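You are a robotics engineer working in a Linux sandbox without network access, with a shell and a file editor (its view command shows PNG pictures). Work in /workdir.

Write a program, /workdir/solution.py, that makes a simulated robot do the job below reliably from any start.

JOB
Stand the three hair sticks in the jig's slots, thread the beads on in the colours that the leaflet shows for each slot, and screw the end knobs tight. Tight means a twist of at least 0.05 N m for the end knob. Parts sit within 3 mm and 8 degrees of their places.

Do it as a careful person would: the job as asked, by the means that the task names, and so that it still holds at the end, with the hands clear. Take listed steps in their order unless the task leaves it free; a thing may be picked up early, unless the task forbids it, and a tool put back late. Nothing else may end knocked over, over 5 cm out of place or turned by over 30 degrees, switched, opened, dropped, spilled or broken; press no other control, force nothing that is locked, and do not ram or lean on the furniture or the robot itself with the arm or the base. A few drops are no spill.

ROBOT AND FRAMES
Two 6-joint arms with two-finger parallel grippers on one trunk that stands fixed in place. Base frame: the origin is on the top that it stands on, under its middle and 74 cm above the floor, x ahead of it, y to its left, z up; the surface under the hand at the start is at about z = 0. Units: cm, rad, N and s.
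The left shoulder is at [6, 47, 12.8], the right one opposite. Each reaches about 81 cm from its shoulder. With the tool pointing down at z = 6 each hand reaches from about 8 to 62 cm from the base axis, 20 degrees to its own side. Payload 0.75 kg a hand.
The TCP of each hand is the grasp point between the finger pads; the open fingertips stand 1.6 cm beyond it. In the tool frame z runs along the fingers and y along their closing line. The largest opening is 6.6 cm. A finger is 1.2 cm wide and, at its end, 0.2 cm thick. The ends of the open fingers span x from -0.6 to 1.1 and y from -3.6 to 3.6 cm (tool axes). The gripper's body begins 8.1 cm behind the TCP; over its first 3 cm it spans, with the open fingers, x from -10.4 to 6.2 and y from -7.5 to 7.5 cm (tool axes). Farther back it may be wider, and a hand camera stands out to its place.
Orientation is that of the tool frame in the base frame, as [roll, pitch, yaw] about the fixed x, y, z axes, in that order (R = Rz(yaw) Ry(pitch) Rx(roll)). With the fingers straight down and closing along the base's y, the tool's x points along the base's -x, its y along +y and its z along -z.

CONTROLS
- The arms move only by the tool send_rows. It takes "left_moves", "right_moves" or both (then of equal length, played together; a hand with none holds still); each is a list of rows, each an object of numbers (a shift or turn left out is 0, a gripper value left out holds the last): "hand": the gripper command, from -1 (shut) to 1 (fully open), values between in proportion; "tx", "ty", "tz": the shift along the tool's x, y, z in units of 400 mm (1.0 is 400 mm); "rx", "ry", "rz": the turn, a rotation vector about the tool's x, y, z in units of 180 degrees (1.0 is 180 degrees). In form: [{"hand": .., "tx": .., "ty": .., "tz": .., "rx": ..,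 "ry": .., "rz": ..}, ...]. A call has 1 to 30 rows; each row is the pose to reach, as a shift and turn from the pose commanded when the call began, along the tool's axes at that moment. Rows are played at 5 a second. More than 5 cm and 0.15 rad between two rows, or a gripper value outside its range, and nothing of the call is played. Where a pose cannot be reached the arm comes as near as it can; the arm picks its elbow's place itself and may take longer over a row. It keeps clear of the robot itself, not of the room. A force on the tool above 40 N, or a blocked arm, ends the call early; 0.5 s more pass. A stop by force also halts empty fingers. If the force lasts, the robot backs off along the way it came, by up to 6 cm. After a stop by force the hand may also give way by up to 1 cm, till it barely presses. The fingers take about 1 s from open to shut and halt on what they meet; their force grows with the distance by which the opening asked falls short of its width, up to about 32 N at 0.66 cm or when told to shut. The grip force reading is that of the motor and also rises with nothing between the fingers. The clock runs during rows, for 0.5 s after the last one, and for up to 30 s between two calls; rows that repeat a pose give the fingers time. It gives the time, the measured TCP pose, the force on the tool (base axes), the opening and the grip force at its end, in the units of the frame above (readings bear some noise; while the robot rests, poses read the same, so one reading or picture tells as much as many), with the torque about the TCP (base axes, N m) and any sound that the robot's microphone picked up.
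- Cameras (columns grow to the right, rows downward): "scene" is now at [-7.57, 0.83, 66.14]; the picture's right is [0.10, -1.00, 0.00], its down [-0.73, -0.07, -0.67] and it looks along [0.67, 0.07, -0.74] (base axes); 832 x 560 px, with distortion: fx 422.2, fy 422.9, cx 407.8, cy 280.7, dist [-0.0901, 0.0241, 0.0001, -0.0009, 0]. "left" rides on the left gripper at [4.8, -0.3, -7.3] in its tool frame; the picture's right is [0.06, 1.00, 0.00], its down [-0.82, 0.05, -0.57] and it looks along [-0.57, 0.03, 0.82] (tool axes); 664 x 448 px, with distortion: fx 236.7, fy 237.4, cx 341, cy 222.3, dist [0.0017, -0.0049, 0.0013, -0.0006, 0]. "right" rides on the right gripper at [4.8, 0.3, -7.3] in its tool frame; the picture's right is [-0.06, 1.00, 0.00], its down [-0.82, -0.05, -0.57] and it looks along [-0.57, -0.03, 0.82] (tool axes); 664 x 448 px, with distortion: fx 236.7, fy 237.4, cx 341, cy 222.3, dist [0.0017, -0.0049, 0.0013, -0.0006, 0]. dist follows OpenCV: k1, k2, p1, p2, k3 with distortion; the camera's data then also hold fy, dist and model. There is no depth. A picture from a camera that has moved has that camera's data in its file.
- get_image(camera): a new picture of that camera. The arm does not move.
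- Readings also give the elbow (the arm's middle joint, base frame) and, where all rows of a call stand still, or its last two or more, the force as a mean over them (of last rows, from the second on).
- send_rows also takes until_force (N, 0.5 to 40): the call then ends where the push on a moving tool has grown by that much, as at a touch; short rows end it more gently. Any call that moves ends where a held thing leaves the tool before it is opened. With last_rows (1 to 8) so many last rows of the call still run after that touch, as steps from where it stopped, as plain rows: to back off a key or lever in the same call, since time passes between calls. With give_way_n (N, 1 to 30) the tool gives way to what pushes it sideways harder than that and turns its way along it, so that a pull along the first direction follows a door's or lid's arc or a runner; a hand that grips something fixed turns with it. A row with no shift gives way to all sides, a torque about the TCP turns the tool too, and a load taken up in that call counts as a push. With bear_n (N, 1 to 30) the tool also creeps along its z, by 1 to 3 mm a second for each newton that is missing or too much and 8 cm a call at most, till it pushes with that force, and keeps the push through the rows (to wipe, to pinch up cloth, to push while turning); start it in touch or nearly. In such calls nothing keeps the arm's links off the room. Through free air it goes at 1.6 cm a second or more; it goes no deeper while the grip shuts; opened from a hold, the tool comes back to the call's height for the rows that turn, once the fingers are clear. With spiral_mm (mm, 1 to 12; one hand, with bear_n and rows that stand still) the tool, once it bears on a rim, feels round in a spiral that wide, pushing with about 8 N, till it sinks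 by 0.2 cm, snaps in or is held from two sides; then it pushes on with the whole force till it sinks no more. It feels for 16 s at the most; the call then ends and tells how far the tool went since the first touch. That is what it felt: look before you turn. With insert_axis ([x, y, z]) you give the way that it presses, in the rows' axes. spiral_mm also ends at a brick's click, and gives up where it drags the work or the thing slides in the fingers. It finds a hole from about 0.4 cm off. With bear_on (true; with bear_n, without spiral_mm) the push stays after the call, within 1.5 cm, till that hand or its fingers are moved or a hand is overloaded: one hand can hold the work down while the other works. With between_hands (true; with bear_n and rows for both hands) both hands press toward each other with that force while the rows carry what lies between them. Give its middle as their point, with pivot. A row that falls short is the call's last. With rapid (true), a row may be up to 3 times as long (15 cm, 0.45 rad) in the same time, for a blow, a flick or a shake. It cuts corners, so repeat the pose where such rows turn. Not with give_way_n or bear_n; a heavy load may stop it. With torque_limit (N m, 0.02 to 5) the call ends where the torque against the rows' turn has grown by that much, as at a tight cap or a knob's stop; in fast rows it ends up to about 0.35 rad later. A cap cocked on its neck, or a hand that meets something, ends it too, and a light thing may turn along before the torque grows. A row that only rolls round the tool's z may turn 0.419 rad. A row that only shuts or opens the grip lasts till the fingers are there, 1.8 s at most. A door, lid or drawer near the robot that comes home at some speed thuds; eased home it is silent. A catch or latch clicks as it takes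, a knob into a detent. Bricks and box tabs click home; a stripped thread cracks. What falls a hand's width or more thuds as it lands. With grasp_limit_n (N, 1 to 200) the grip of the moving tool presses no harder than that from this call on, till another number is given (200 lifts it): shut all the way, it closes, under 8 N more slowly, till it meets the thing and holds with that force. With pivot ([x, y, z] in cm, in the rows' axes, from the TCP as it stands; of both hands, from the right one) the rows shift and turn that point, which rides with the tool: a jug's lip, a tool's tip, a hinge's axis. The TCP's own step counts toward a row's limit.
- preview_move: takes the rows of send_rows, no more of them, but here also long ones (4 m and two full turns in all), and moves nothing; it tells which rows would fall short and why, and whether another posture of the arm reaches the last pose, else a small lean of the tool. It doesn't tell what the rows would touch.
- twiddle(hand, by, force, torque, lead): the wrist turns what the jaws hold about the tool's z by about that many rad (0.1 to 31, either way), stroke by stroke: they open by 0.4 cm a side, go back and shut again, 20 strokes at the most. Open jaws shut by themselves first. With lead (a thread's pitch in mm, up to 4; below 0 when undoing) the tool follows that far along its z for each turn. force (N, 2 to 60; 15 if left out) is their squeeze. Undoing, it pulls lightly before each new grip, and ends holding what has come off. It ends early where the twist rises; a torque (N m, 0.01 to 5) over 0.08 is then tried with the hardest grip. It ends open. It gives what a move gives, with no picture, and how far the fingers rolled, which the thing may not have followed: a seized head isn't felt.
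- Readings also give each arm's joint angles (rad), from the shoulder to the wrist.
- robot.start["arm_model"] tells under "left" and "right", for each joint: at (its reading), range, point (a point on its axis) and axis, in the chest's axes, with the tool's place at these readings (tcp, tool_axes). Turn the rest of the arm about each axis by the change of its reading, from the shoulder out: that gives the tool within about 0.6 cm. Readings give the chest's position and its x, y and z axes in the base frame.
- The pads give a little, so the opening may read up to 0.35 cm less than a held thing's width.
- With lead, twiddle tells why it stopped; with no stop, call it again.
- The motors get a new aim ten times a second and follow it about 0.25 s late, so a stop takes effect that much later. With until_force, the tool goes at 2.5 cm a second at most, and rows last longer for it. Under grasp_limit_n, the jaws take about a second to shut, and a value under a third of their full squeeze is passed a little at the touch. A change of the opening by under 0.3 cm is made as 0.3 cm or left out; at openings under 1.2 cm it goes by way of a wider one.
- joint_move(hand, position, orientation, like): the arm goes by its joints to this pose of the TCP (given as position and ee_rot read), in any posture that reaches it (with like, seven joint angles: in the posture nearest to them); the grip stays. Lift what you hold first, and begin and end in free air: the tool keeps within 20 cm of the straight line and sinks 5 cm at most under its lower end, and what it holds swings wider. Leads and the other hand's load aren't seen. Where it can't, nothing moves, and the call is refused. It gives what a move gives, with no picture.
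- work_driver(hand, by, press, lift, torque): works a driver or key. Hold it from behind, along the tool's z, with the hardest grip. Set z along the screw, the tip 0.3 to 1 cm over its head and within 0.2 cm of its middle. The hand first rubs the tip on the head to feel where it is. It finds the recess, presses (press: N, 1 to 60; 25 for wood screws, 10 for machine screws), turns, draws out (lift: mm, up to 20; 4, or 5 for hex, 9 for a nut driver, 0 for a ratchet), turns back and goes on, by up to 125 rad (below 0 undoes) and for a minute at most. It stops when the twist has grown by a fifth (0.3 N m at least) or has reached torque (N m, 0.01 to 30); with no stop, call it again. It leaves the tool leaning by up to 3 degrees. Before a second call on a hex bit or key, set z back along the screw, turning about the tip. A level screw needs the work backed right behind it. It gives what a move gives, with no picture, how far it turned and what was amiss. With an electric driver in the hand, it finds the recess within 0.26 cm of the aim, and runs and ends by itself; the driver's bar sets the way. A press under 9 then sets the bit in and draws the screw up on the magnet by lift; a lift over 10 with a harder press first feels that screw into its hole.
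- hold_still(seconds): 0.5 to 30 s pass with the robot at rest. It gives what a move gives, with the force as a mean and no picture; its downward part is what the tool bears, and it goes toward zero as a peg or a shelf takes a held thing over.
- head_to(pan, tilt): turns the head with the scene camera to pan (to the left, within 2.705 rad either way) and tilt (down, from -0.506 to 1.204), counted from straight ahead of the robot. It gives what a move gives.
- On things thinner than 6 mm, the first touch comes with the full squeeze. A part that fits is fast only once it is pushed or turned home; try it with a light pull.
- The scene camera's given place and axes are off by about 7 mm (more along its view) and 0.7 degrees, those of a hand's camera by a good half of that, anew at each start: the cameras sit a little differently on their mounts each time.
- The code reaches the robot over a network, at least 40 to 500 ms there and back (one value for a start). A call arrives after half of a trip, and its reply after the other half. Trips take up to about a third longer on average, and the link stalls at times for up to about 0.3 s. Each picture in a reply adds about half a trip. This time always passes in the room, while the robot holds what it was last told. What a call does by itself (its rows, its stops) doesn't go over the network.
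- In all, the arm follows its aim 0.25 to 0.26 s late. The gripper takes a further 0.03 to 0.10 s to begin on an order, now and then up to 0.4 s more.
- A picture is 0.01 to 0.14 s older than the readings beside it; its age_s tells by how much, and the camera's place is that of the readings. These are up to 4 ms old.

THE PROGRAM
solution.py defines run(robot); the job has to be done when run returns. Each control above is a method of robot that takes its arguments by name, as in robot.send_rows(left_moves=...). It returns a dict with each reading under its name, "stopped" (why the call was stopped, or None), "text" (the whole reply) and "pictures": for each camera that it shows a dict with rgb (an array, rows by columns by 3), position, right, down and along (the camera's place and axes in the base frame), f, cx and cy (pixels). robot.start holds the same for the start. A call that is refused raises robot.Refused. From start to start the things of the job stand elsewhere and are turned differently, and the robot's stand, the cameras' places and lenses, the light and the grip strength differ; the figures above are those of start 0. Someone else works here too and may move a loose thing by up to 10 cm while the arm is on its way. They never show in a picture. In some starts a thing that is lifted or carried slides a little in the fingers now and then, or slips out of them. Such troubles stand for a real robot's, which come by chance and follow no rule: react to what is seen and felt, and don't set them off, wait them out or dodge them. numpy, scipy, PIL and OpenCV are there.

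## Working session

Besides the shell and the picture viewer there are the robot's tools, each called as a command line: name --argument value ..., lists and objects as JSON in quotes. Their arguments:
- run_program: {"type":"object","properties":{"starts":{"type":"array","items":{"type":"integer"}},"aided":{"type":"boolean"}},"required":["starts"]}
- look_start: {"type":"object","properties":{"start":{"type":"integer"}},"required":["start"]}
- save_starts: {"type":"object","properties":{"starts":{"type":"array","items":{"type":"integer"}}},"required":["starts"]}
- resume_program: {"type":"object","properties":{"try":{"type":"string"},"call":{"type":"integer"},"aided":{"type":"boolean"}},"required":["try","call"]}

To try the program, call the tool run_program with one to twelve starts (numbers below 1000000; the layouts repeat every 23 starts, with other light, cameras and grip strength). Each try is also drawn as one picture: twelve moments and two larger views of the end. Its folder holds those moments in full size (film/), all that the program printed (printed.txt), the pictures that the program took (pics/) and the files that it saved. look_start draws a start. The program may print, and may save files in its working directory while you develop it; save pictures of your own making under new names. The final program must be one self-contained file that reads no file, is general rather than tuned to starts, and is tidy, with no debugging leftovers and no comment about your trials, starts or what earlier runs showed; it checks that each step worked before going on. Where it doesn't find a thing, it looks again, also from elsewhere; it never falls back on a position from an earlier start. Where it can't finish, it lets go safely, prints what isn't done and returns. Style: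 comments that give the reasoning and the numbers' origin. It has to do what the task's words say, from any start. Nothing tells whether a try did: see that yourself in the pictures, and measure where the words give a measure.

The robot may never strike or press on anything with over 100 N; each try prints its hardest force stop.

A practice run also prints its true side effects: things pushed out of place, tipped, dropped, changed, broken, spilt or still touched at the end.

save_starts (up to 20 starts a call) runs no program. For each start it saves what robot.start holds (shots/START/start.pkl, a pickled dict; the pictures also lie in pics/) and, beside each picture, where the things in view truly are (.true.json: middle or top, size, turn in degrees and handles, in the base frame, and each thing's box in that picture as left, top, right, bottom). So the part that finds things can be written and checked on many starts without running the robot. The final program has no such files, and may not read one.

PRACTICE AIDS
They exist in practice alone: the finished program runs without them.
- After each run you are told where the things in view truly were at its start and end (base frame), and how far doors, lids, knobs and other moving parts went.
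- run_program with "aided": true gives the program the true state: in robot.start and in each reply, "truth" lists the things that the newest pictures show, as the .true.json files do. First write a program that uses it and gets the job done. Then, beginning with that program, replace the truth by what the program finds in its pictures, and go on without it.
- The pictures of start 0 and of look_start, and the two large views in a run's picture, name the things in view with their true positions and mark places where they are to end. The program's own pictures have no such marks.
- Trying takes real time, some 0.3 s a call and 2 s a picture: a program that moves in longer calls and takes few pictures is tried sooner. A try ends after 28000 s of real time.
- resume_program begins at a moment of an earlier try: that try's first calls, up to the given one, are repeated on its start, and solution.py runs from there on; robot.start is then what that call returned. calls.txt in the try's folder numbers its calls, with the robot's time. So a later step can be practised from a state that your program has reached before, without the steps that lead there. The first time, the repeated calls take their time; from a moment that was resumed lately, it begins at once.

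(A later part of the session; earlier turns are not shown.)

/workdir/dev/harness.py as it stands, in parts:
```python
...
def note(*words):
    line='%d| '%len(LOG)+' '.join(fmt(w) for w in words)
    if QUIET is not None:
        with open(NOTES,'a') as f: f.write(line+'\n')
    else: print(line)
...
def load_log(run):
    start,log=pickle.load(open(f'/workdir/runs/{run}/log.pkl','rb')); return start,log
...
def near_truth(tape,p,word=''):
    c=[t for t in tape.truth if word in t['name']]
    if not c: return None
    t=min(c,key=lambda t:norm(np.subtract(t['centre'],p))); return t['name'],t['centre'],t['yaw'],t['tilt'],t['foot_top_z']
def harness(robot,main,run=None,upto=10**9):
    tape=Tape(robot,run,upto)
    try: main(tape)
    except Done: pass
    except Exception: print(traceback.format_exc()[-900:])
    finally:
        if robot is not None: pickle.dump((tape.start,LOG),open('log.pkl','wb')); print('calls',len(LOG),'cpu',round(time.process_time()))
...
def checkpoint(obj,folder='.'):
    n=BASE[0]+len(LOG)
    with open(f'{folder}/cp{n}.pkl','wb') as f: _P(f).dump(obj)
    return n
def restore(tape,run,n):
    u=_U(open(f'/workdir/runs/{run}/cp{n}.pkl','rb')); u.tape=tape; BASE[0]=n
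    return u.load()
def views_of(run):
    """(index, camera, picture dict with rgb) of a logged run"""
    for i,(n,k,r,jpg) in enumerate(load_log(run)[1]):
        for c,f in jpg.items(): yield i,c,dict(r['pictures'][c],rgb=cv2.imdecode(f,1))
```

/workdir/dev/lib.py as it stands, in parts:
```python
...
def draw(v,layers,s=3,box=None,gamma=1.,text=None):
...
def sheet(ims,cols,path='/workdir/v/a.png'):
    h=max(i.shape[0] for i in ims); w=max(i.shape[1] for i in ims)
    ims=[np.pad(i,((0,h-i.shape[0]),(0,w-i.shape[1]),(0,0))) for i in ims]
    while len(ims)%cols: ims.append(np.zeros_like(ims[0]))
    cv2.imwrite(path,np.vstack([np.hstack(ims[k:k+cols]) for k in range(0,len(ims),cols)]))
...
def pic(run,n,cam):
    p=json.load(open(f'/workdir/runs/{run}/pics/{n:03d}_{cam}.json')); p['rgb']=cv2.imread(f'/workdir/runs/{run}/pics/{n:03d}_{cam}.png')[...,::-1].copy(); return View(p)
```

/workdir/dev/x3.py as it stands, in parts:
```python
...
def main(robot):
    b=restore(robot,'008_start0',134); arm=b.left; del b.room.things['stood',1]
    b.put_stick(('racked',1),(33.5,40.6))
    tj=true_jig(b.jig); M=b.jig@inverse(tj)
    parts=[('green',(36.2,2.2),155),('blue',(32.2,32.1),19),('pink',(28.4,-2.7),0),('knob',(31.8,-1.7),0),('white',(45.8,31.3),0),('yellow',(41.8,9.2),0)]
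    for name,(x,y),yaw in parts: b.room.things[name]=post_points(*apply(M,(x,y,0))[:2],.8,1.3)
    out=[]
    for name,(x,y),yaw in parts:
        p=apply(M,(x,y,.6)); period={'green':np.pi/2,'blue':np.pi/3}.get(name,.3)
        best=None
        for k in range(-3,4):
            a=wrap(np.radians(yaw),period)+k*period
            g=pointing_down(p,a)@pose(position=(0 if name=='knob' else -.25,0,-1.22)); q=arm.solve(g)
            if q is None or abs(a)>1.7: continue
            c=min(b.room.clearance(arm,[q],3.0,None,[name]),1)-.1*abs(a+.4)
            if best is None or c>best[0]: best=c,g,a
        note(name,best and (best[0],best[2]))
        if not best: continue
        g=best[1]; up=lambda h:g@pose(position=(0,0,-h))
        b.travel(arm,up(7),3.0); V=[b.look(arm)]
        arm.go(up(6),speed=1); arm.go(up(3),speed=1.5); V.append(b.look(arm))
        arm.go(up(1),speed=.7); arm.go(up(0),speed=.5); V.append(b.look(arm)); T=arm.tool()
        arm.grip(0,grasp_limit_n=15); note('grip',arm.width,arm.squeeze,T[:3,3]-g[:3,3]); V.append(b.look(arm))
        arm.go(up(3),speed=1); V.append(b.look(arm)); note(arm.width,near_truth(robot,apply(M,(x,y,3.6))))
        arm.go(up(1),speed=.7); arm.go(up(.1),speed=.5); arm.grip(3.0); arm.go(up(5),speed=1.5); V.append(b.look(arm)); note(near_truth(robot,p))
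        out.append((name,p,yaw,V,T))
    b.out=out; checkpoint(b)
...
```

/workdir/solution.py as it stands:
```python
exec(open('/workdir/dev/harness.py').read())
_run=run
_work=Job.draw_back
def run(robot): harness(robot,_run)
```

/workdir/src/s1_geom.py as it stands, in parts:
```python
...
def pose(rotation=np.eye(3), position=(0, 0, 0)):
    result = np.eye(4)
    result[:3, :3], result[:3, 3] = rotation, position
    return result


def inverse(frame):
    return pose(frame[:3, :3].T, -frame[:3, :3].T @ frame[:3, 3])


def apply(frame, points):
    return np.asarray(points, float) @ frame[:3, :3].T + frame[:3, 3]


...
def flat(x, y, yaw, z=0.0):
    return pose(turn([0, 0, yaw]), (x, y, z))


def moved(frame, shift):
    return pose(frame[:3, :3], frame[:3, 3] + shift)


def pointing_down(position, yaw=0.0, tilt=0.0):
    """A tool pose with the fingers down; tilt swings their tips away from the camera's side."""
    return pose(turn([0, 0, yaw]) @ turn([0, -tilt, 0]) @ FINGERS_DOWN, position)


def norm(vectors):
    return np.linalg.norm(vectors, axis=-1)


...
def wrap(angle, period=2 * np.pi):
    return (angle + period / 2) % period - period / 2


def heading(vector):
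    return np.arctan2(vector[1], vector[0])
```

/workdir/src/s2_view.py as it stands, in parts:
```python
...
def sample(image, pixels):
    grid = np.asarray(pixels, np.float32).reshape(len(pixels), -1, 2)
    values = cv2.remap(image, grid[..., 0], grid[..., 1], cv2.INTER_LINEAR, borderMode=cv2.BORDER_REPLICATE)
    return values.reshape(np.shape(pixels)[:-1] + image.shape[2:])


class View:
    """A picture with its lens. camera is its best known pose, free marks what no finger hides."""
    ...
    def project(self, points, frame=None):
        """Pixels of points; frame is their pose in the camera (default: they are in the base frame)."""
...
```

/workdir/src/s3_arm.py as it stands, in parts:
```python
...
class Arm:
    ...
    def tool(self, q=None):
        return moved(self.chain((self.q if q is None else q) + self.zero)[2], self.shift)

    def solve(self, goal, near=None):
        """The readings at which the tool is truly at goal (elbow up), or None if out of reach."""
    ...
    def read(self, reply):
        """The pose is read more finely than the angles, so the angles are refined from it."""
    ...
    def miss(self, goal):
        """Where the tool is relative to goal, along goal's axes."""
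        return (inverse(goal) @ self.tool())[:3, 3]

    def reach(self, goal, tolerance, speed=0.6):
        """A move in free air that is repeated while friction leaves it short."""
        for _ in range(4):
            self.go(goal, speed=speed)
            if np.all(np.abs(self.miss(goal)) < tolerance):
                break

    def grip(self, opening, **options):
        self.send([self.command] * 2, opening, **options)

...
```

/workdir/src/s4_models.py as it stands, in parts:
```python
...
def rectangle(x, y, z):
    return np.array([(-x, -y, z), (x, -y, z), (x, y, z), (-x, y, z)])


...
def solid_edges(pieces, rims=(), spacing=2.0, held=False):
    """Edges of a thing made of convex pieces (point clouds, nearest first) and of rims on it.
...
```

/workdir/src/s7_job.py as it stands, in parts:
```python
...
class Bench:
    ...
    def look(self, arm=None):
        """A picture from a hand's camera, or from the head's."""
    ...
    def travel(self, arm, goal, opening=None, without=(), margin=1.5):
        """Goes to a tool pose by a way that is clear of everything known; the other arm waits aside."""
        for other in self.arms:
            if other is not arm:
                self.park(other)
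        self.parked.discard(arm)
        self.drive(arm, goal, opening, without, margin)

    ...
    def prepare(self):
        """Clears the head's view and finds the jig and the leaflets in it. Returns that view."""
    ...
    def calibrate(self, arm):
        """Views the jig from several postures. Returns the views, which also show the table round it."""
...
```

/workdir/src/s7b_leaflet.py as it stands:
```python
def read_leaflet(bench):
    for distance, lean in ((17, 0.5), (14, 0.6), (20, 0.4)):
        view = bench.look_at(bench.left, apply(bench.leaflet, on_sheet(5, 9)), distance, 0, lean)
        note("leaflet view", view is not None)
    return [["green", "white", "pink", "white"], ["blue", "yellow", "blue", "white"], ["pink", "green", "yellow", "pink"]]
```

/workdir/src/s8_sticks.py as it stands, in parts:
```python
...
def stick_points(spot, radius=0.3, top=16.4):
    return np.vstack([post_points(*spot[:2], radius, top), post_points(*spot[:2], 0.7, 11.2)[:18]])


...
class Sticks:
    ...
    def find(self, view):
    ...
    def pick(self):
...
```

```bash
cd /workdir; cat > dev/t1.py <<'E'
exec(open('/workdir/dev/harness.py').read())
run,word,lo,hi=sys.argv[1],sys.argv[2],int(sys.argv[3]),int(sys.argv[4]); zmin=float(sys.argv[5]) if len(sys.argv)>5 else 0
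for i,(n,k,r,jpg) in enumerate(load_log(run)[1]):
    if lo<=i+1<=hi and r.get('truth'): print(i+1,[(t['name'][:5],t['centre'],t['yaw'],t['tilt']) for t in r['truth'] if word in t['name'] and t['centre'][2]>zmin])
E
python3 dev/t1.py 016_start1 stick 28 82 9;python3 dev/t1.py 016_start2 stick 50 95 9; grep "  in" runs/016_start2/notes.txt | head -14
cat > dev/g4.py <<'E'
exec(open('/workdir/dev/harness.py').read())
ims=[]; box=eval(sys.argv[3]) if len(sys.argv)>3 else (290,110,390,240); s=float(sys.argv[4]) if len(sys.argv)>4 else 3
for run in sys.argv[1].split(','):
  for i,c,p in views_of(run):
    if i+1 in eval(sys.argv[2]): ims.append(draw(View(p),[],s,box,text=str(i+1)))
sheet(ims,int(sys.argv[5]) if len(sys.argv)>5 else 5)
E
python3 dev/g4.py 016_start1 "(39,41,43,46,55,64,80)" "(290,70,390,370)" 2 7
```

```text
28 []
29 []
30 []
31 []
32 []
33 []
34 []
35 [('hair ', [28.7, 40.3, 15.2], -67.0, 3)]
36 [('hair ', [26.3, 24.1, 16.9], -55.0, 1)]
37 [('hair ', [26.3, 24.1, 16.9], -55.0, 1)]
38 [('hair ', [29.9, 24.1, 16.8], -54.0, 1)]
39 [('hair ', [29.9, 24.1, 16.8], -54.0, 1)]
40 [('hair ', [33.9, 24.0, 16.6], -55.0, 1)]
41 [('hair ', [33.9, 24.0, 16.6], -55.0, 1)]
42 [('hair ', [36.7, 24.0, 16.6], -54.0, 1)]
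43 [('hair ', [36.7, 24.0, 16.6], -54.0, 1)]
44 [('hair ', [33.1, 11.0, 15.7], -1.0, 1)]
45 [('hair ', [33.0, 11.1, 14.3], -1.0, 1)]
46 [('hair ', [33.0, 11.1, 14.3], -1.0, 1)]
47 [('hair ', [33.1, 11.2, 14.2], 0.0, 1)]
48 [('hair ', [33.0, 11.3, 13.5], -1.0, 1)]
49 [('hair ', [33.1, 11.2, 13.6], -1.0, 1)]
50 [('hair ', [33.1, 11.1, 13.1], 0.0, 1)]
51 [('hair ', [33.2, 11.0, 13.1], 0.0, 1)]
52 [('hair ', [33.0, 11.3, 15.9], 0.0, 2)]
53 [('hair ', [33.0, 11.2, 15.9], -26.0, 2)]
54 [('hair ', [33.1, 11.2, 14.9], -26.0, 2)]
55 [('hair ', [33.1, 11.2, 14.9], -26.0, 2)]
56 [('hair ', [32.8, 11.2, 14.1], -26.0, 1)]
57 [('hair ', [33.0, 11.1, 13.6], -26.0, 1)]
58 [('hair ', [33.2, 11.0, 13.4], -26.0, 2)]
59 [('hair ', [33.2, 11.1, 13.4], -23.0, 3)]
60 [('hair ', [33.1, 11.2, 13.4], -14.0, 3)]
61 [('hair ', [33.1, 11.2, 16.9], -14.0, 2)]
62 [('hair ', [33.2, 11.2, 17.0], -57.0, 2)]
63 [('hair ', [33.0, 11.2, 15.9], -57.0, 2)]
64 [('hair ', [33.0, 11.2, 15.9], -57.0, 2)]
65 [('hair ', [33.0, 11.2, 15.2], -57.0, 2)]
66 [('hair ', [33.0, 11.2, 14.8], -57.0, 1)]
67 [('hair ', [32.9, 11.2, 14.0], -57.0, 1)]
68 [('hair ', [33.0, 11.2, 13.5], -57.0, 1)]
69 [('hair ', [33.2, 11.2, 13.4], -57.0, 3)]
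70 [('hair ', [33.4, 11.3, 13.3], -54.0, 5)]
71 [('hair ', [32.8, 11.1, 17.3], -54.0, 6)]
72 [('hair ', [32.8, 11.0, 21.0], -54.0, 6)]
73 [('hair ', [26.3, 24.1, 18.7], -38.0, 3)]
74 [('hair ', [26.3, 24.1, 18.7], -38.0, 3)]
75 [('hair ', [29.9, 24.0, 18.1], -38.0, 4)]
76 [('hair ', [29.9, 24.0, 18.1], -38.0, 4)]
77 [('hair ', [33.7, 24.0, 18.3], -38.0, 4)]
78 [('hair ', [33.7, 24.0, 18.3], -38.0, 4)]
79 [('hair ', [36.6, 24.1, 18.2], -38.0, 4)]
80 [('hair ', [36.6, 24.1, 18.2], -38.0, 4)]
81 [('hair ', [36.7, 23.9, 20.9], -38.0, 4)]
82 [('hair ', [26.2, 23.9, 18.7], -38.0, 4)]
50 [('hair ', [35.0, 23.9, 16.9], -81.0, 2)]
51 [('hair ', [35.0, 23.9, 16.9], -81.0, 2)]
52 [('hair ', [38.8, 24.1, 16.8], -81.0, 2)]
53 [('hair ', [38.8, 24.1, 16.8], -81.0, 2)]
54 [('hair ', [42.0, 24.0, 16.7], -81.0, 2)]
55 [('hair ', [42.0, 24.0, 16.7], -81.0, 2)]
56 [('hair ', [37.9, 11.1, 15.6], -90.0, 0)]
57 [('hair ', [38.2, 11.2, 14.7], -90.0, 0)]
58 [('hair ', [38.2, 11.2, 14.7], -90.0, 0)]
59 [('hair ', [38.2, 11.2, 13.8], -90.0, 0)]
60 [('hair ', [38.2, 11.2, 13.7], -90.0, 0)]
61 [('hair ', [38.1, 11.2, 13.5], -90.0, 0)]
62 [('hair ', [38.2, 11.2, 13.4], -90.0, 1)]
63 [('hair ', [38.3, 11.0, 13.4], -90.0, 2)]
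64 [('hair ', [38.2, 11.2, 15.9], -90.0, 3)]
65 [('hair ', [38.0, 11.3, 15.3], -45.0, 4)]
66 [('hair ', [38.2, 11.2, 14.9], -45.0, 3)]
67 [('hair ', [38.2, 11.2, 14.9], -45.0, 3)]
68 [('hair ', [38.0, 11.3, 14.2], -45.0, 3)]
69 [('hair ', [38.0, 11.2, 13.9], -45.0, 3)]
70 [('hair ', [38.0, 11.3, 13.7], -45.0, 3)]
71 [('hair ', [38.1, 11.2, 13.4], -45.0, 4)]
72 [('hair ', [38.1, 11.2, 13.4], -45.0, 3)]
73 [('hair ', [38.2, 11.2, 13.3], -45.0, 3)]
74 [('hair ', [38.1, 11.2, 16.8], -45.0, 3)]
75 [('hair ', [37.9, 11.1, 16.8], -66.0, 4)]
76 [('hair ', [38.1, 11.3, 15.5], -66.0, 3)]
77 [('hair ', [38.1, 11.3, 15.5], -66.0, 3)]
78 [('hair ', [38.2, 11.1, 14.9], -66.0, 2)]
79 [('hair ', [38.1, 11.3, 14.5], -67.0, 2)]
80 [('hair ', [38.0, 11.3, 13.8], -67.0, 2)]
81 [('hair ', [38.1, 11.3, 13.4], -67.0, 2)]
82 [('hair ', [38.2, 11.4, 13.3], -68.0, 3)]
83 [('hair ', [38.4, 11.5, 13.3], -70.0, 5)]
84 [('hair ', [38.1, 11.2, 17.5], -70.0, 6)]
85 [('hair ', [38.1, 11.3, 21.0], -70.0, 6)]
86 [('hair ', [31.3, 24.2, 18.7], -85.0, 5)]
87 [('hair ', [31.3, 24.2, 18.7], -85.0, 5)]
88 [('hair ', [34.9, 23.8, 17.9], -85.0, 6)]
89 [('hair ', [34.9, 23.8, 17.9], -85.0, 6)]
90 [('hair ', [38.7, 24.1, 18.2], -85.0, 6)]
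91 [('hair ', [38.7, 24.1, 18.2], -85.0, 6)]
92 [('hair ', [41.8, 24.1, 18.2], -85.0, 6)]
93 [('hair ', [41.8, 24.1, 18.2], -85.0, 6)]
94 [('hair ', [41.8, 24.1, 20.5], -85.0, 6)]
95 [('hair ', [31.2, 24.4, 18.1], -85.0, 5)]
62|   in -0.30 [-0.13 -0.03 -0.44]
63|   in -0.90 [-0.25 -0.19 -0.99]
71|   in -0.30 [-0.08 -0.15 -0.33]
72|   in -0.90 [-0.04 -0.15 -0.35]
73|   in -1.50 [-0.11 -0.16 -0.73]
80|   in -0.30 [-0.02  0.09  0.1 ]
81|   in -0.90 [-0.05  0.01 -0.09]
82|   in -1.50 [-0.23  0.09 -0.53]
83|   in -2.20 [-0.48  0.15 -0.87]
110|   in -0.30 [ 0.04  0.04 -0.06]
111|   in -0.90 [-0.05  0.   -0.02]
112|   in -1.50 [-0.05  0.01 -0.4 ]
113|   in -2.20 [-0.26 -0.01 -0.49]
114|   in -3 [-0.41 -0.03 -1.24]
```

View /workdir/v/a.png

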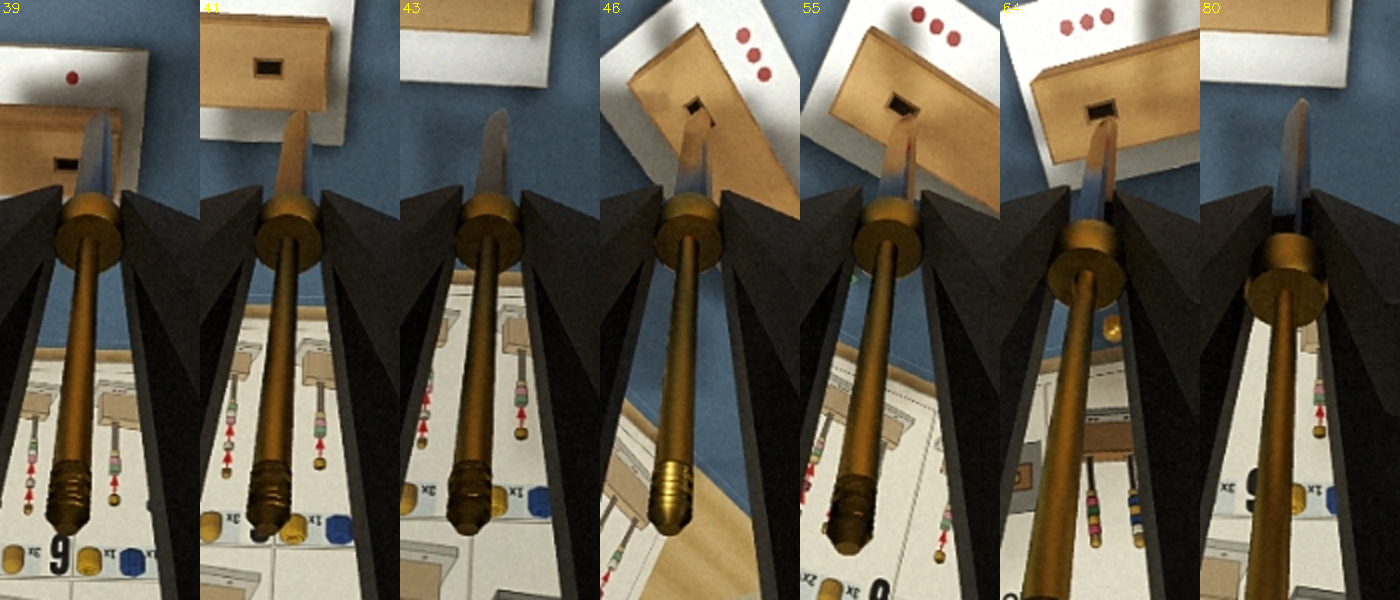

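```bash
cd /workdir; cat > dev/t2.py <<'E'
exec(open('/workdir/dev/harness.py').read())
ims=[]
for run,idx in (('016_start1',(37,39,41,43,46)),('016_start2',(49,51,53,55,58)),('008_start0',(108,110,112,114,117))):
    V=[View(p) for i,c,p in views_of(run) if i+1 in idx]
    for v in V: ims.append(draw(v,[],4,(322,112,358,200),.8))
    E=0
    for v in V:
        L=np.log(v.image+15); g=(cv2.Sobel(L,cv2.CV_32F,1,0)**2+cv2.Sobel(L,cv2.CV_32F,0,1)**2).sum(2)**.5; E=E+g/(g+.8)
    v=V[0]; v.image=np.repeat((E/len(V)*330)[...,None],3,2); ims.append(draw(v,[],4,(322,112,358,200)))
sheet(ims,9)
E
python3 dev/t2.py
```

```text
(no output)
```

View /workdir/v/a.png

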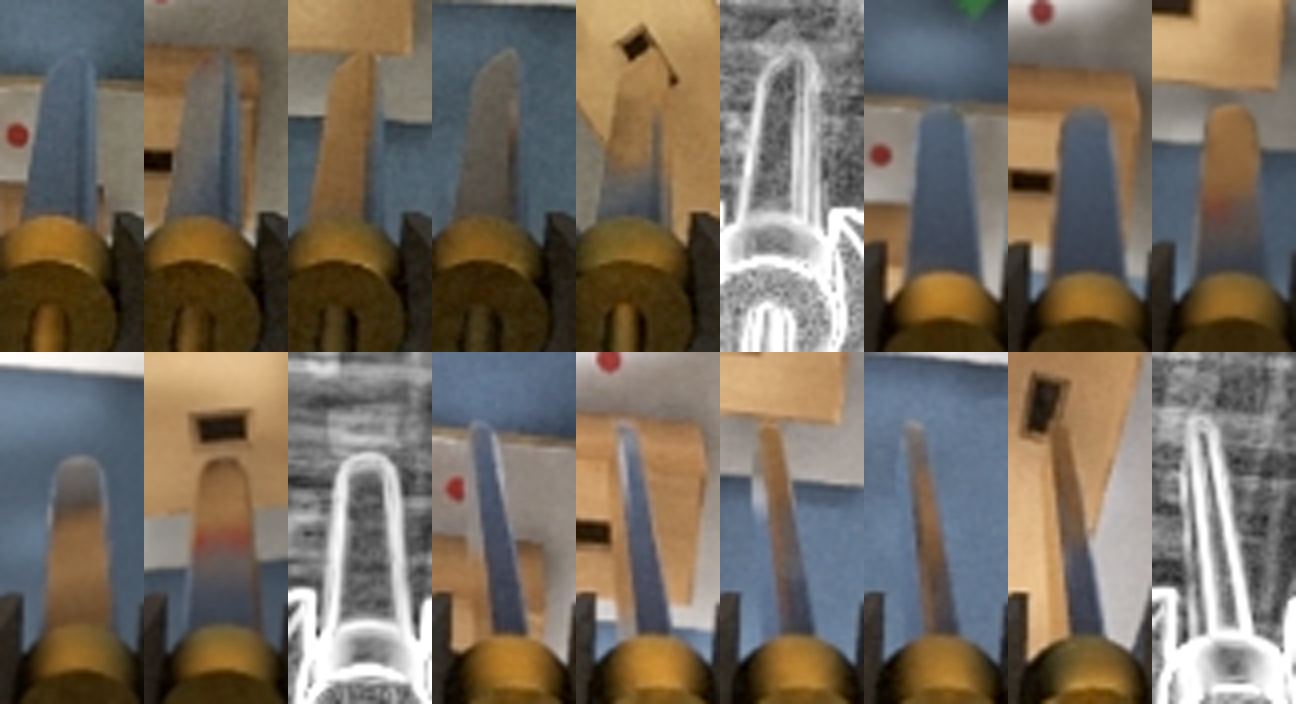

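```bash
cd /workdir; ls runs/005_start0/pics | grep right | grep png | tr '\n' ' '; cat > dev/t3.py <<'E'
exec(open('/workdir/dev/harness.py').read())
ims=[]
for f in sorted(glob.glob('runs/005_start0/pics/*right.png'))[1:]:
    v=pic('005_start0',int(os.path.basename(f)[:3]),'right'); ims.append(draw(v,[],2,(270,30,400,250),.8,text=os.path.basename(f)[:3]))
sheet(ims,6)
E
python3 dev/t3.py
```

```text
000_right.png 019_right.png 022_right.png 024_right.png 027_right.png 029_right.png 031_right.png 034_right.png 036_right.png 038_right.png 041_right.png 043_right.png 045_right.png 048_right.png 
```

View /workdir/v/a.png

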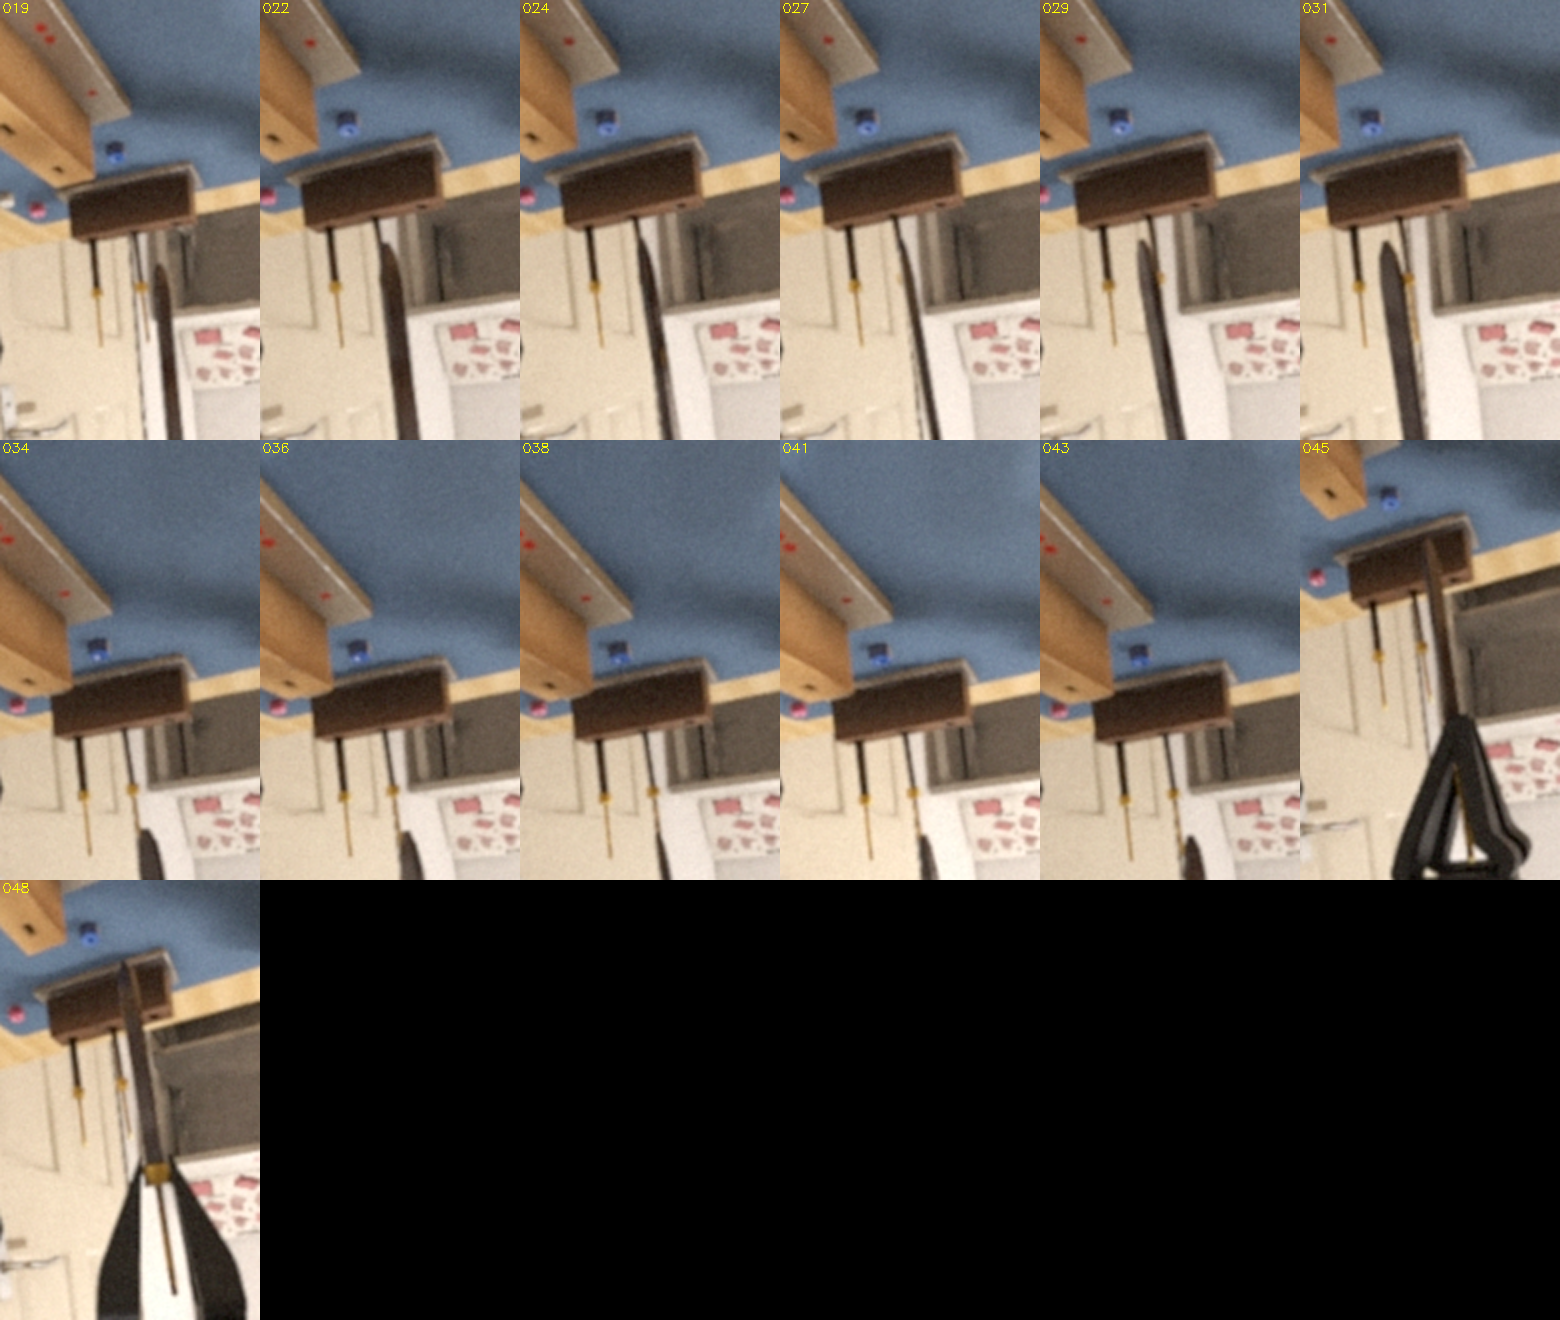

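```bash
cd /workdir; cat > dev/t4.py <<'E'
exec(open('/workdir/dev/harness.py').read())
from scipy.special import erf
def blade_turn(views, mount, held):
    frame=inverse(mount)@held
    eye=inverse(frame)[:3,3]; facing=flat(0,0,heading(eye))   # x towards the camera
    across=np.arange(-.9,.901,.03); heights=np.arange(1.4,6.3,.45)
    points=np.stack(np.broadcast_arrays(0,across,heights[:,None]),-1)
    pixels=views[0].project(points,frame@facing)
    rows=np.concatenate([np.sqrt(sample(v.image,pixels)+8) for v in views],0)   # row, across, colour
    out=[]
    for yaw in np.radians(np.arange(-90,90,3)):
        c=apply(flat(0,0,yaw),rectangle(*HALF,0)); u=c[:,1]*(1+c[:,0]/norm(eye[:2])*SL)
        e=np.array([u.min(),u[c[:,0].argmax()],u.max()]); best=(1e9,)
        for blur in (.04,.06,.085):
            for off in np.arange(-.24,.241,.02):
                A=np.c_[np.ones(len(across)),across,erf((across[:,None]-e-off)/blur/2**.5)]
                Q=np.linalg.solve(A.T@A+np.eye(5)*RID,A.T)
                res=((rows-(A@Q)@rows)**2).mean((1,2))
                best=min(best,(np.log(res+FL).mean(),off,blur))
        out.append((*best,yaw))
    return np.array(out),facing
HALF=(.15,.4); SL=.1; RID=.02; FL=.02
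if __name__=='__main__':
  for run,idx,truth in (('016_start1',(37,39,41,43),-54),('016_start2',(49,51,53,55),-81),('008_start0',(108,110,112,114),-8),('008_start0',(33,35,37,39),-53),('016_start1',(74,76,78,80),-38),('016_start2',(87,89,91,93),-85)):
    b=restore(None,run,134) if run[:3]=='008' else restore(None,run,26).bench; arm=b.left
    V=[View(p) for i,c,p in views_of(run) if i+1 in idx]
    for v in V: v.image*=b.gains['left']
    held=pose(np.diag([-1.,1,-1]),(.1,0,10.4)); collar=pose(position=(0,0,COLLAR))
    f=max((Fit(solid_edges(BRASS_WORK,COLLAR_RIM,3,True),[(v,arm.mount) for v in V[-2:]],moved(held,(0,0,dz)),[.2,.1,.3,.06,.04,0],(28,10,4,2,1.5),brass_inside,moved(held,(0,0,dz))@collar) for dz in (0,-.7,-1.4)),key=lambda f:f.support)
    t=time.time(); o,F=blade_turn(V,arm.mount,f.frame); k=o[:,0].argmin()
    mins=[i for i in range(len(o)) if o[i,0]<=min(o[i-1,0],o[(i+1)%len(o),0])]
    print(run,round(f.support,2),f.frame[:3,3],'truth',truth,[(round(np.degrees(wrap(heading((pointing_down((0,0,0))@f.frame@F@flat(0,0,o[i,3]))[:,1]),np.pi))),*np.round(o[i,:3]-[o[k,0],0,0],2).tolist()) for i in sorted(mins,key=lambda i:o[i,0])[:3]],round(time.time()-t,1))
E
python3 dev/t4.py
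```

```text
016_start1 0.78 [ 0.26  0.09 10.27] truth -54 [(-43, 0.0, 0.02, 0.08), (-61, 0.04, -0.02, 0.06), (80, 0.26, 0.02, 0.08)] 0.3
016_start2 0.76 [ 0.08  0.04 10.37] truth -81 [(-65, 0.0, -0.02, 0.06), (-80, 0.03, -0.0, 0.06), (79, 0.06, 0.04, 0.06)] 0.3
008_start0 0.88 [ 0.29 -0.65 10.32] truth -8 [(-6, 0.0, 0.02, 0.06), (33, 0.01, 0.04, 0.06), (6, 0.05, -0.1, 0.06)] 0.3
008_start0 0.86 [-0.43  0.29 10.22] truth -53 [(-42, 0.0, -0.0, 0.08), (36, 0.14, -0.0, 0.08), (69, 0.24, 0.04, 0.08)] 0.3
016_start1 0.68 [0.6  0.08 8.97] truth -38 [(-37, 0.0, 0.02, 0.08), (26, 0.4, -0.08, 0.08), (-4, 0.42, -0.24, 0.06)] 0.3
016_start2 0.79 [0.83 0.07 9.08] truth -85 [(87, 0.0, 0.02, 0.06), (57, 0.2, -0.0, 0.06), (-78, 0.24, -0.0, 0.06)] 0.3
```

```bash
cd /workdir; cat > dev/t5.py <<'E'
__name__='x'
exec(open('/workdir/dev/t4.py').read())
ims=[]
for run,idx,truth in (('016_start1',(37,39,41,43),-54),('016_start2',(49,51,53,55),-81),('008_start0',(108,110,112,114),-8),('008_start0',(33,35,37,39),-53),('016_start1',(74,76,78,80),-38),('016_start2',(87,89,91,93),-85)):
    b=restore(None,run,134) if run[:3]=='008' else restore(None,run,26).bench; arm=b.left
    V=[View(p) for i,c,p in views_of(run) if i+1 in idx]
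    for v in V: v.image*=b.gains['left']
    held=pose(np.diag([-1.,1,-1]),(.1,0,10.4)); collar=pose(position=(0,0,COLLAR))
    f=max((Fit(solid_edges(BRASS_WORK,COLLAR_RIM,3,True),[(v,arm.mount) for v in V[-2:]],moved(held,(0,0,dz)),[.2,.1,.3,.06,.04,0],(28,10,4,2,1.5),brass_inside,moved(held,(0,0,dz))@collar) for dz in (0,-.7,-1.4)),key=lambda f:f.support)
    frame=inverse(arm.mount)@f.frame; eye=inverse(frame)[:3,3]; F=flat(0,0,heading(eye))
    across=np.arange(-.9,.9,.01); heights=np.arange(-1.5,6.8,.1)
    px=V[0].project(np.stack(np.broadcast_arrays(0,across,heights[:,None]),-1),frame@F)
    R=[sample(v.image,px) for v in V]
    g=[norm(ndimage.gaussian_filter1d(np.sqrt(r+8),2,axis=1,order=1)) for r in R]; E=np.mean([x/(x+.12) for x in g],0)
    im=np.vstack([np.clip(r*1.3,0,255) for r in R]+[np.repeat(E[...,None]*400,3,2).clip(0,255)]+[np.zeros((100,180,3))]).astype(np.uint8)[...,::-1].copy()
    prof=E[28:].mean(0); H=len(im)
    cv2.polylines(im,[np.int32(np.c_[np.arange(180),H-prof*160])],False,(255,255,255))
    yaw=np.radians(truth)-heading((pointing_down((0,0,0))@f.frame@F)[:,1]); c=apply(flat(0,0,yaw),rectangle(.15,.4,0))
    for u in (c[:,1].min(),c[c[:,0].argmax(),1],c[:,1].max()): cv2.line(im,(int(90+u*100),H-100),(int(90+u*100),H),(0,0,255))
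    ims.append(im); print(np.degrees(wrap(yaw,np.pi)).round())
sheet(ims,6)
E
python3 dev/t5.py
```

```text
37.0
5.0
73.0
37.0
53.0
2.0
```

View /workdir/v/a.png

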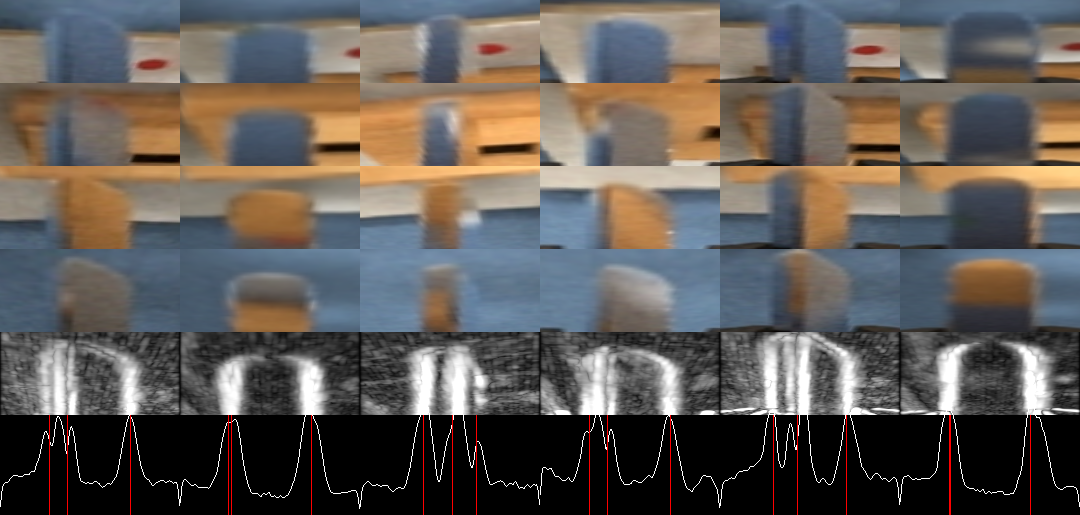

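```bash
cd /workdir; cat > dev/y2.py <<'E'
exec(open('/workdir/dev/harness.py').read())
def main(robot):
    job=Job(robot); b=job.bench; S=job.sticks; arm=b.left
    scene=b.prepare(); S.find(scene); b.calibrate(arm); read_leaflet(b); out=[]
    def tr():
        p=arm.tool()[:3,3]; c=[t for t in robot.truth if 'stick' in t['name']]; return min(c,key=lambda t:norm(np.subtract(t['centre'],p)[:2]))
    def sight(stick,spread):
        view=b.look(arm)
        fit=Fit(solid_edges(BRASS_WORK,COLLAR_RIM),[(view,view.camera)],stick,spread,(4+40*spread[0],5,3,1.5),brass_inside,stick@pose(position=(0,0,COLLAR)))
        out.append(('racked',view.__dict__,stick,fit.frame)); return fit.frame
    S.sight=sight
    try:
      for slot in (2,1,0):
        S.pick(); arm.grip(0,grasp_limit_n=200); V=[]
        for x in (-9,-6.5,-4,-1.5,1,4):
            b.travel(arm,pointing_down(apply(b.jig,(x,7,19.5)))); V.append(b.look(arm))
        collar=pose(position=(0,0,COLLAR))
        f=Fit(solid_edges(BRASS_WORK,COLLAR_RIM,3,True),[(v,arm.mount) for v in V[-3:]],S.held,[.2,.1,.25,.06,.04,0],(28,10,4,2,1.5),brass_inside,S.held@collar)
        yaw=np.radians(tr()['yaw'])+heading(b.jig[:,0]); held=f.frame@flat(0,0,wrap(yaw-heading((arm.tool()@f.frame)[:,1]),np.pi))
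        rec=dict(views=[v.__dict__ for v in V],mount=arm.mount,held=held,jig=b.jig,slot=slot,inside=[]); out.append(('held',rec))
        mouth=b.jig@flat(0,SLOTS[slot],0,BLOCK[2])
        if (mouth@inverse(held))[:3,1]@b.jig[:3,1]<0: held=held@flat(0,0,np.pi)
        drift=np.eye(4); dx=0
        def at(h): return inverse(drift)@moved(mouth,h*UP)@inverse(held)@pose(position=(dx,0,0))
        b.travel(arm,at(2.5)); arm.go(at(1.5),speed=.5); v=b.look(arm); drift=b.drift(v); rec['above']=v.__dict__
        for dx in (0,.2,-.2,.4,-.4):
            arm.go(at(.9),speed=.5); arm.reach(at(.4),(.06,.06,.2),.4); ms=[]
            for h in (-.35,-.7,-1.2,-2,-3,-3.7,-4.3):
                arm.go(at(h),speed=.5,free=False); m=arm.miss(at(h)); ms.append(m[2])
                if h in(-2,-3): rec['inside'].append(b.look(arm).__dict__)
                if m[2]<-.5 and h>-1: break
            note(slot,f.support,round(np.degrees(yaw)),held[:3,3],dx,ms,tr()['foot_top_z'][0],tr()['yaw'])
            if h<-4: break
        else: return
        arm.grip(2.6); b.load=None; stick=b.jig@flat(0,SLOTS[slot],0,SEAT); b.room.things['stood',slot]=stick_points(stick[:3,3]); arm.go(moved(arm.tool(),8.5*UP),speed=2)
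        sight(stick,[.15,.15,.1,.02,.02,0])
    finally: pickle.dump(out,open('out.pkl','wb')); checkpoint(job)
def run(robot): harness(robot,main)
E
cp dev/y2.py solution.py
```

```text
(no output)
```

run_program --starts '[2,3,4,5]' --aided true

```text
start 2: the program ran to its end; ended at 205 s after 170 calls; force stops 0; side effects: none; picture: runs/017_start2/film.png
truly, at the start (base frame, cm): hair stick middle [38.3, 36.4, 8.6], turned -93.0 degrees; green bead middle [49.6, -0.8, 0.6], turned 63.0 degrees; white bead middle [24.4, 22.1, 0.6], turned -114.0 degrees; pink bead middle [42.0, -0.4, 0.6], turned 134.0 degrees; white bead middle [28.3, 18.6, 0.6], turned 84.0 degrees; hair stick middle [42.4, 34.6, 8.6], turned -158.0 degrees; blue bead middle [49.1, 3.4, 0.6], turned -91.0 degrees; yellow bead middle [28.2, -3.8, 0.6], turned -51.0 degrees; blue bead middle [30.1, 40.1, 0.6], turned -25.0 degrees; white bead middle [41.2, -7.5, 0.6], turned -85.0 degrees; hair stick middle [46.8, 32.4, 8.6], turned -48.0 degrees; pink bead middle [22.4, 13.5, 0.6], turned 87.0 degrees; green bead middle [30.6, 25.0, 0.6], turned -133.0 degrees; yellow bead middle [17.0, 20.9, 0.6], turned -35.0 degrees; pink bead middle [46.8, 14.4, 0.6], turned -41.0 degrees; end knob middle [48.0, 8.0, 0.7], turned -85.0 degrees
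truly, at the end (base frame, cm): hair stick middle [38.0, 11.2, 9.0], turned -90.0 degrees; green bead middle [49.6, -0.8, 0.6], turned 63.0 degrees; white bead middle [24.4, 22.1, 0.6], turned -114.0 degrees; pink bead middle [42.0, -0.4, 0.6], turned 134.0 degrees; white bead middle [28.3, 18.6, 0.6], turned 84.0 degrees; hair stick middle [38.0, 17.0, 9.0], turned -90.0 degrees; blue bead middle [49.1, 3.4, 0.6], turned -91.0 degrees; yellow bead middle [28.2, -3.8, 0.6], turned -51.0 degrees; blue bead middle [30.1, 40.1, 0.6], turned -25.0 degrees; white bead middle [41.2, -7.5, 0.6], turned -85.0 degrees; hair stick middle [44.5, 20.2, 0.6], turned -178.0 degrees; pink bead middle [22.4, 13.5, 0.6], turned 87.0 degrees; green bead middle [30.6, 25.0, 0.6], turned -133.0 degrees; yellow bead middle [17.0, 20.9, 0.6], turned -35.0 degrees; pink bead middle [46.8, 14.4, 0.6], turned -41.0 degrees; end knob middle [48.0, 8.0, 0.7], turned -85.0 degrees
Traceback (most recent call last):
  File "<string>", line 49, in harness
  File "solution.py", line 37, in main
    finally: pickle.dump(out,open('out.pkl','wb')); checkpoint(job)
                                                    ~~~~~~~~~~^^^^^
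  File "<string>", line 64, in checkpoint
AttributeError: Can't get local object 'main.<locals>.sight'

calls 170 cpu 5

start 3: the program ran to its end; ended at 226 s after 167 calls; force stops 0; side effects: none; picture: runs/017_start3/film.png
truly, at the start (base frame, cm): hair stick middle [33.9, 39.5, 8.6], turned -70.0 degrees; green bead middle [53.2, -7.5, 0.6], turned 172.0 degrees; white bead middle [25.3, 31.6, 0.6], turned -149.0 degrees; pink bead middle [50.4, -0.6, 0.6], turned 169.0 degrees; white bead middle [49.8, 32.5, 0.6], turned 58.0 degrees; hair stick middle [38.5, 39.5, 8.6], turned -135.0 degrees; blue bead middle [19.3, 19.2, 0.6], turned 137.0 degrees; yellow bead middle [21.0, 5.3, 0.6], turned 48.0 degrees; blue bead middle [26.8, 25.5, 0.6], turned 172.0 degrees; white bead middle [27.3, -3.2, 0.6], turned -167.0 degrees; hair stick middle [43.4, 39.1, 8.6], turned -25.0 degrees; pink bead middle [49.9, 19.4, 0.6], turned 44.0 degrees; green bead middle [33.6, 0.9, 0.6], turned 114.0 degrees; yellow bead middle [19.9, 36.7, 0.6], turned 167.0 degrees; pink bead middle [47.9, 23.2, 0.6], turned 58.0 degrees; end knob middle [50.2, 15.3, 0.7], turned -63.0 degrees
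truly, at the end (base frame, cm): hair stick middle [38.0, 11.2, 9.0], turned -90.0 degrees; green bead middle [53.2, -7.5, 0.6], turned 172.0 degrees; white bead middle [25.3, 31.6, 0.6], turned -149.0 degrees; pink bead middle [50.4, -0.6, 0.6], turned 169.0 degrees; white bead middle [49.8, 32.5, 0.6], turned 58.0 degrees; hair stick middle [38.0, 16.9, 9.0], turned -91.0 degrees; blue bead middle [19.3, 19.2, 0.6], turned 137.0 degrees; yellow bead middle [21.0, 5.3, 0.6], turned 48.0 degrees; blue bead middle [26.8, 25.5, 0.6], turned 172.0 degrees; white bead middle [27.3, -3.2, 0.6], turned -167.0 degrees; hair stick middle [38.0, 22.8, 9.0], turned -90.0 degrees; pink bead middle [49.9, 19.4, 0.6], turned 44.0 degrees; green bead middle [33.6, 0.9, 0.6], turned 114.0 degrees; yellow bead middle [19.9, 36.7, 0.6], turned 167.0 degrees; pink bead middle [47.9, 23.2, 0.6], turned 58.0 degrees; end knob middle [50.2, 15.3, 0.7], turned -63.0 degrees
Traceback (most recent call last):
  File "<string>", line 49, in harness
  File "solution.py", line 37, in main
    finally: pickle.dump(out,open('out.pkl','wb')); checkpoint(job)
                                                    ~~~~~~~~~~^^^^^
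  File "<string>", line 64, in checkpoint
AttributeError: Can't get local object 'main.<locals>.sight'

calls 167 cpu 5

start 4: the program ran to its end; ended at 98 s after 72 calls; force stops 0; side effects: hs stick0 is still touched; picture: runs/017_start4/film.png
truly, at the start (base frame, cm): hair stick middle [28.9, 39.6, 8.6], turned -68.0 degrees; green bead middle [42.5, 13.0, 0.6], turned -93.0 degrees; white bead middle [24.9, 8.4, 0.6], turned -78.0 degrees; pink bead middle [28.9, -2.2, 0.6], turned 28.0 degrees; white bead middle [42.7, 18.6, 0.6], turned 171.0 degrees; hair stick middle [33.5, 39.8, 8.6], turned -133.0 degrees; blue bead middle [41.0, 9.3, 0.6], turned -76.0 degrees; yellow bead middle [24.5, -7.2, 0.6], turned 152.0 degrees; blue bead middle [25.5, 32.4, 0.6], turned -150.0 degrees; white bead middle [37.9, 1.8, 0.6], turned -89.0 degrees; hair stick middle [38.4, 39.7, 8.6], turned -23.0 degrees; pink bead middle [34.8, 29.8, 0.6], turned 17.0 degrees; green bead middle [19.0, -0.7, 0.6], turned 71.0 degrees; yellow bead middle [26.0, 47.3, 0.6], turned 129.0 degrees; pink bead middle [40.2, 25.4, 0.6], turned 153.0 degrees; end knob middle [43.5, 3.1, 0.7], turned -98.0 degrees
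truly, at the end (base frame, cm): hair stick middle [33.5, 11.0, 13.3], turned -90.0 degrees; green bead middle [42.5, 13.0, 0.6], turned -93.0 degrees; white bead middle [24.9, 8.4, 0.6], turned -78.0 degrees; pink bead middle [28.9, -2.2, 0.6], turned 28.0 degrees; white bead middle [42.7, 18.6, 0.6], turned 171.0 degrees; hair stick middle [33.5, 39.8, 8.6], turned -133.0 degrees; blue bead middle [41.0, 9.3, 0.6], turned -76.0 degrees; yellow bead middle [24.5, -7.2, 0.6], turned 152.0 degrees; blue bead middle [25.5, 32.4, 0.6], turned -150.0 degrees; white bead middle [37.9, 1.8, 0.6], turned -89.0 degrees; hair stick middle [38.4, 39.7, 8.6], turned -23.0 degrees; pink bead middle [34.8, 29.8, 0.6], turned 17.0 degrees; green bead middle [19.0, -0.7, 0.6], turned 71.0 degrees; yellow bead middle [26.0, 47.3, 0.6], turned 129.0 degrees; pink bead middle [40.2, 25.4, 0.6], turned 153.0 degrees; end knob middle [43.5, 3.1, 0.7], turned -98.0 degrees
Traceback (most recent call last):
  File "<string>", line 49, in harness
  File "solution.py", line 37, in main
    finally: pickle.dump(out,open('out.pkl','wb')); checkpoint(job)
                                                    ~~~~~~~~~~^^^^^
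  File "<string>", line 64, in checkpoint
AttributeError: Can't get local object 'main.<locals>.sight'

calls 72 cpu 3

start 5: the program ran to its end; ended at 187 s after 152 calls; force stops 0; side effects: none; picture: runs/017_start5/film.png
truly, at the start (base frame, cm): hair stick middle [34.8, 40.7, 8.6], turned -60.0 degrees; green bead middle [22.9, 7.9, 0.6], turned 128.0 degrees; white bead middle [22.6, 12.7, 0.6], turned -113.0 degrees; pink bead middle [36.6, -3.3, 0.6], turned 58.0 degrees; white bead middle [49.6, 43.1, 0.6], turned 142.0 degrees; hair stick middle [39.3, 41.4, 8.6], turned -125.0 degrees; blue bead middle [43.3, 5.0, 0.6], turned -159.0 degrees; yellow bead middle [19.6, -1.4, 0.6], turned -127.0 degrees; blue bead middle [17.6, 23.4, 0.6], turned 137.0 degrees; white bead middle [28.2, 0.8, 0.6], turned -29.0 degrees; hair stick middle [44.2, 42.0, 8.6], turned -15.0 degrees; pink bead middle [43.0, 20.8, 0.6], turned -98.0 degrees; green bead middle [16.6, 9.7, 0.6], turned 22.0 degrees; yellow bead middle [24.7, 37.1, 0.6], turned -142.0 degrees; pink bead middle [22.1, 29.9, 0.6], turned 122.0 degrees; end knob middle [44.3, 10.4, 0.7], turned 139.0 degrees
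truly, at the end (base frame, cm): hair stick middle [33.0, 11.2, 9.0], turned -85.0 degrees; green bead middle [22.9, 7.9, 0.6], turned 128.0 degrees; white bead middle [22.6, 12.7, 0.6], turned -113.0 degrees; pink bead middle [36.6, -3.3, 0.6], turned 58.0 degrees; white bead middle [49.6, 43.1, 0.6], turned 142.0 degrees; hair stick middle [33.0, 17.0, 9.0], turned -89.0 degrees; blue bead middle [43.3, 5.0, 0.6], turned -159.0 degrees; yellow bead middle [19.6, -1.4, 0.6], turned -127.0 degrees; blue bead middle [17.6, 23.4, 0.6], turned 137.0 degrees; white bead middle [28.2, 0.8, 0.6], turned -29.0 degrees; hair stick middle [33.0, 22.7, 9.0], turned -90.0 degrees; pink bead middle [43.0, 20.8, 0.6], turned -98.0 degrees; green bead middle [16.6, 9.7, 0.6], turned 22.0 degrees; yellow bead middle [24.7, 37.1, 0.6], turned -142.0 degrees; pink bead middle [22.1, 29.9, 0.6], turned 122.0 degrees; end knob middle [44.3, 10.4, 0.7], turned 139.0 degrees
Traceback (most recent call last):
  File "<string>", line 49, in harness
  File "solution.py", line 37, in main
    finally: pickle.dump(out,open('out.pkl','wb')); checkpoint(job)
                                                    ~~~~~~~~~~^^^^^
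  File "<string>", line 64, in checkpoint
AttributeError: Can't get local object 'main.<locals>.sight'

calls 152 cpu 5
```

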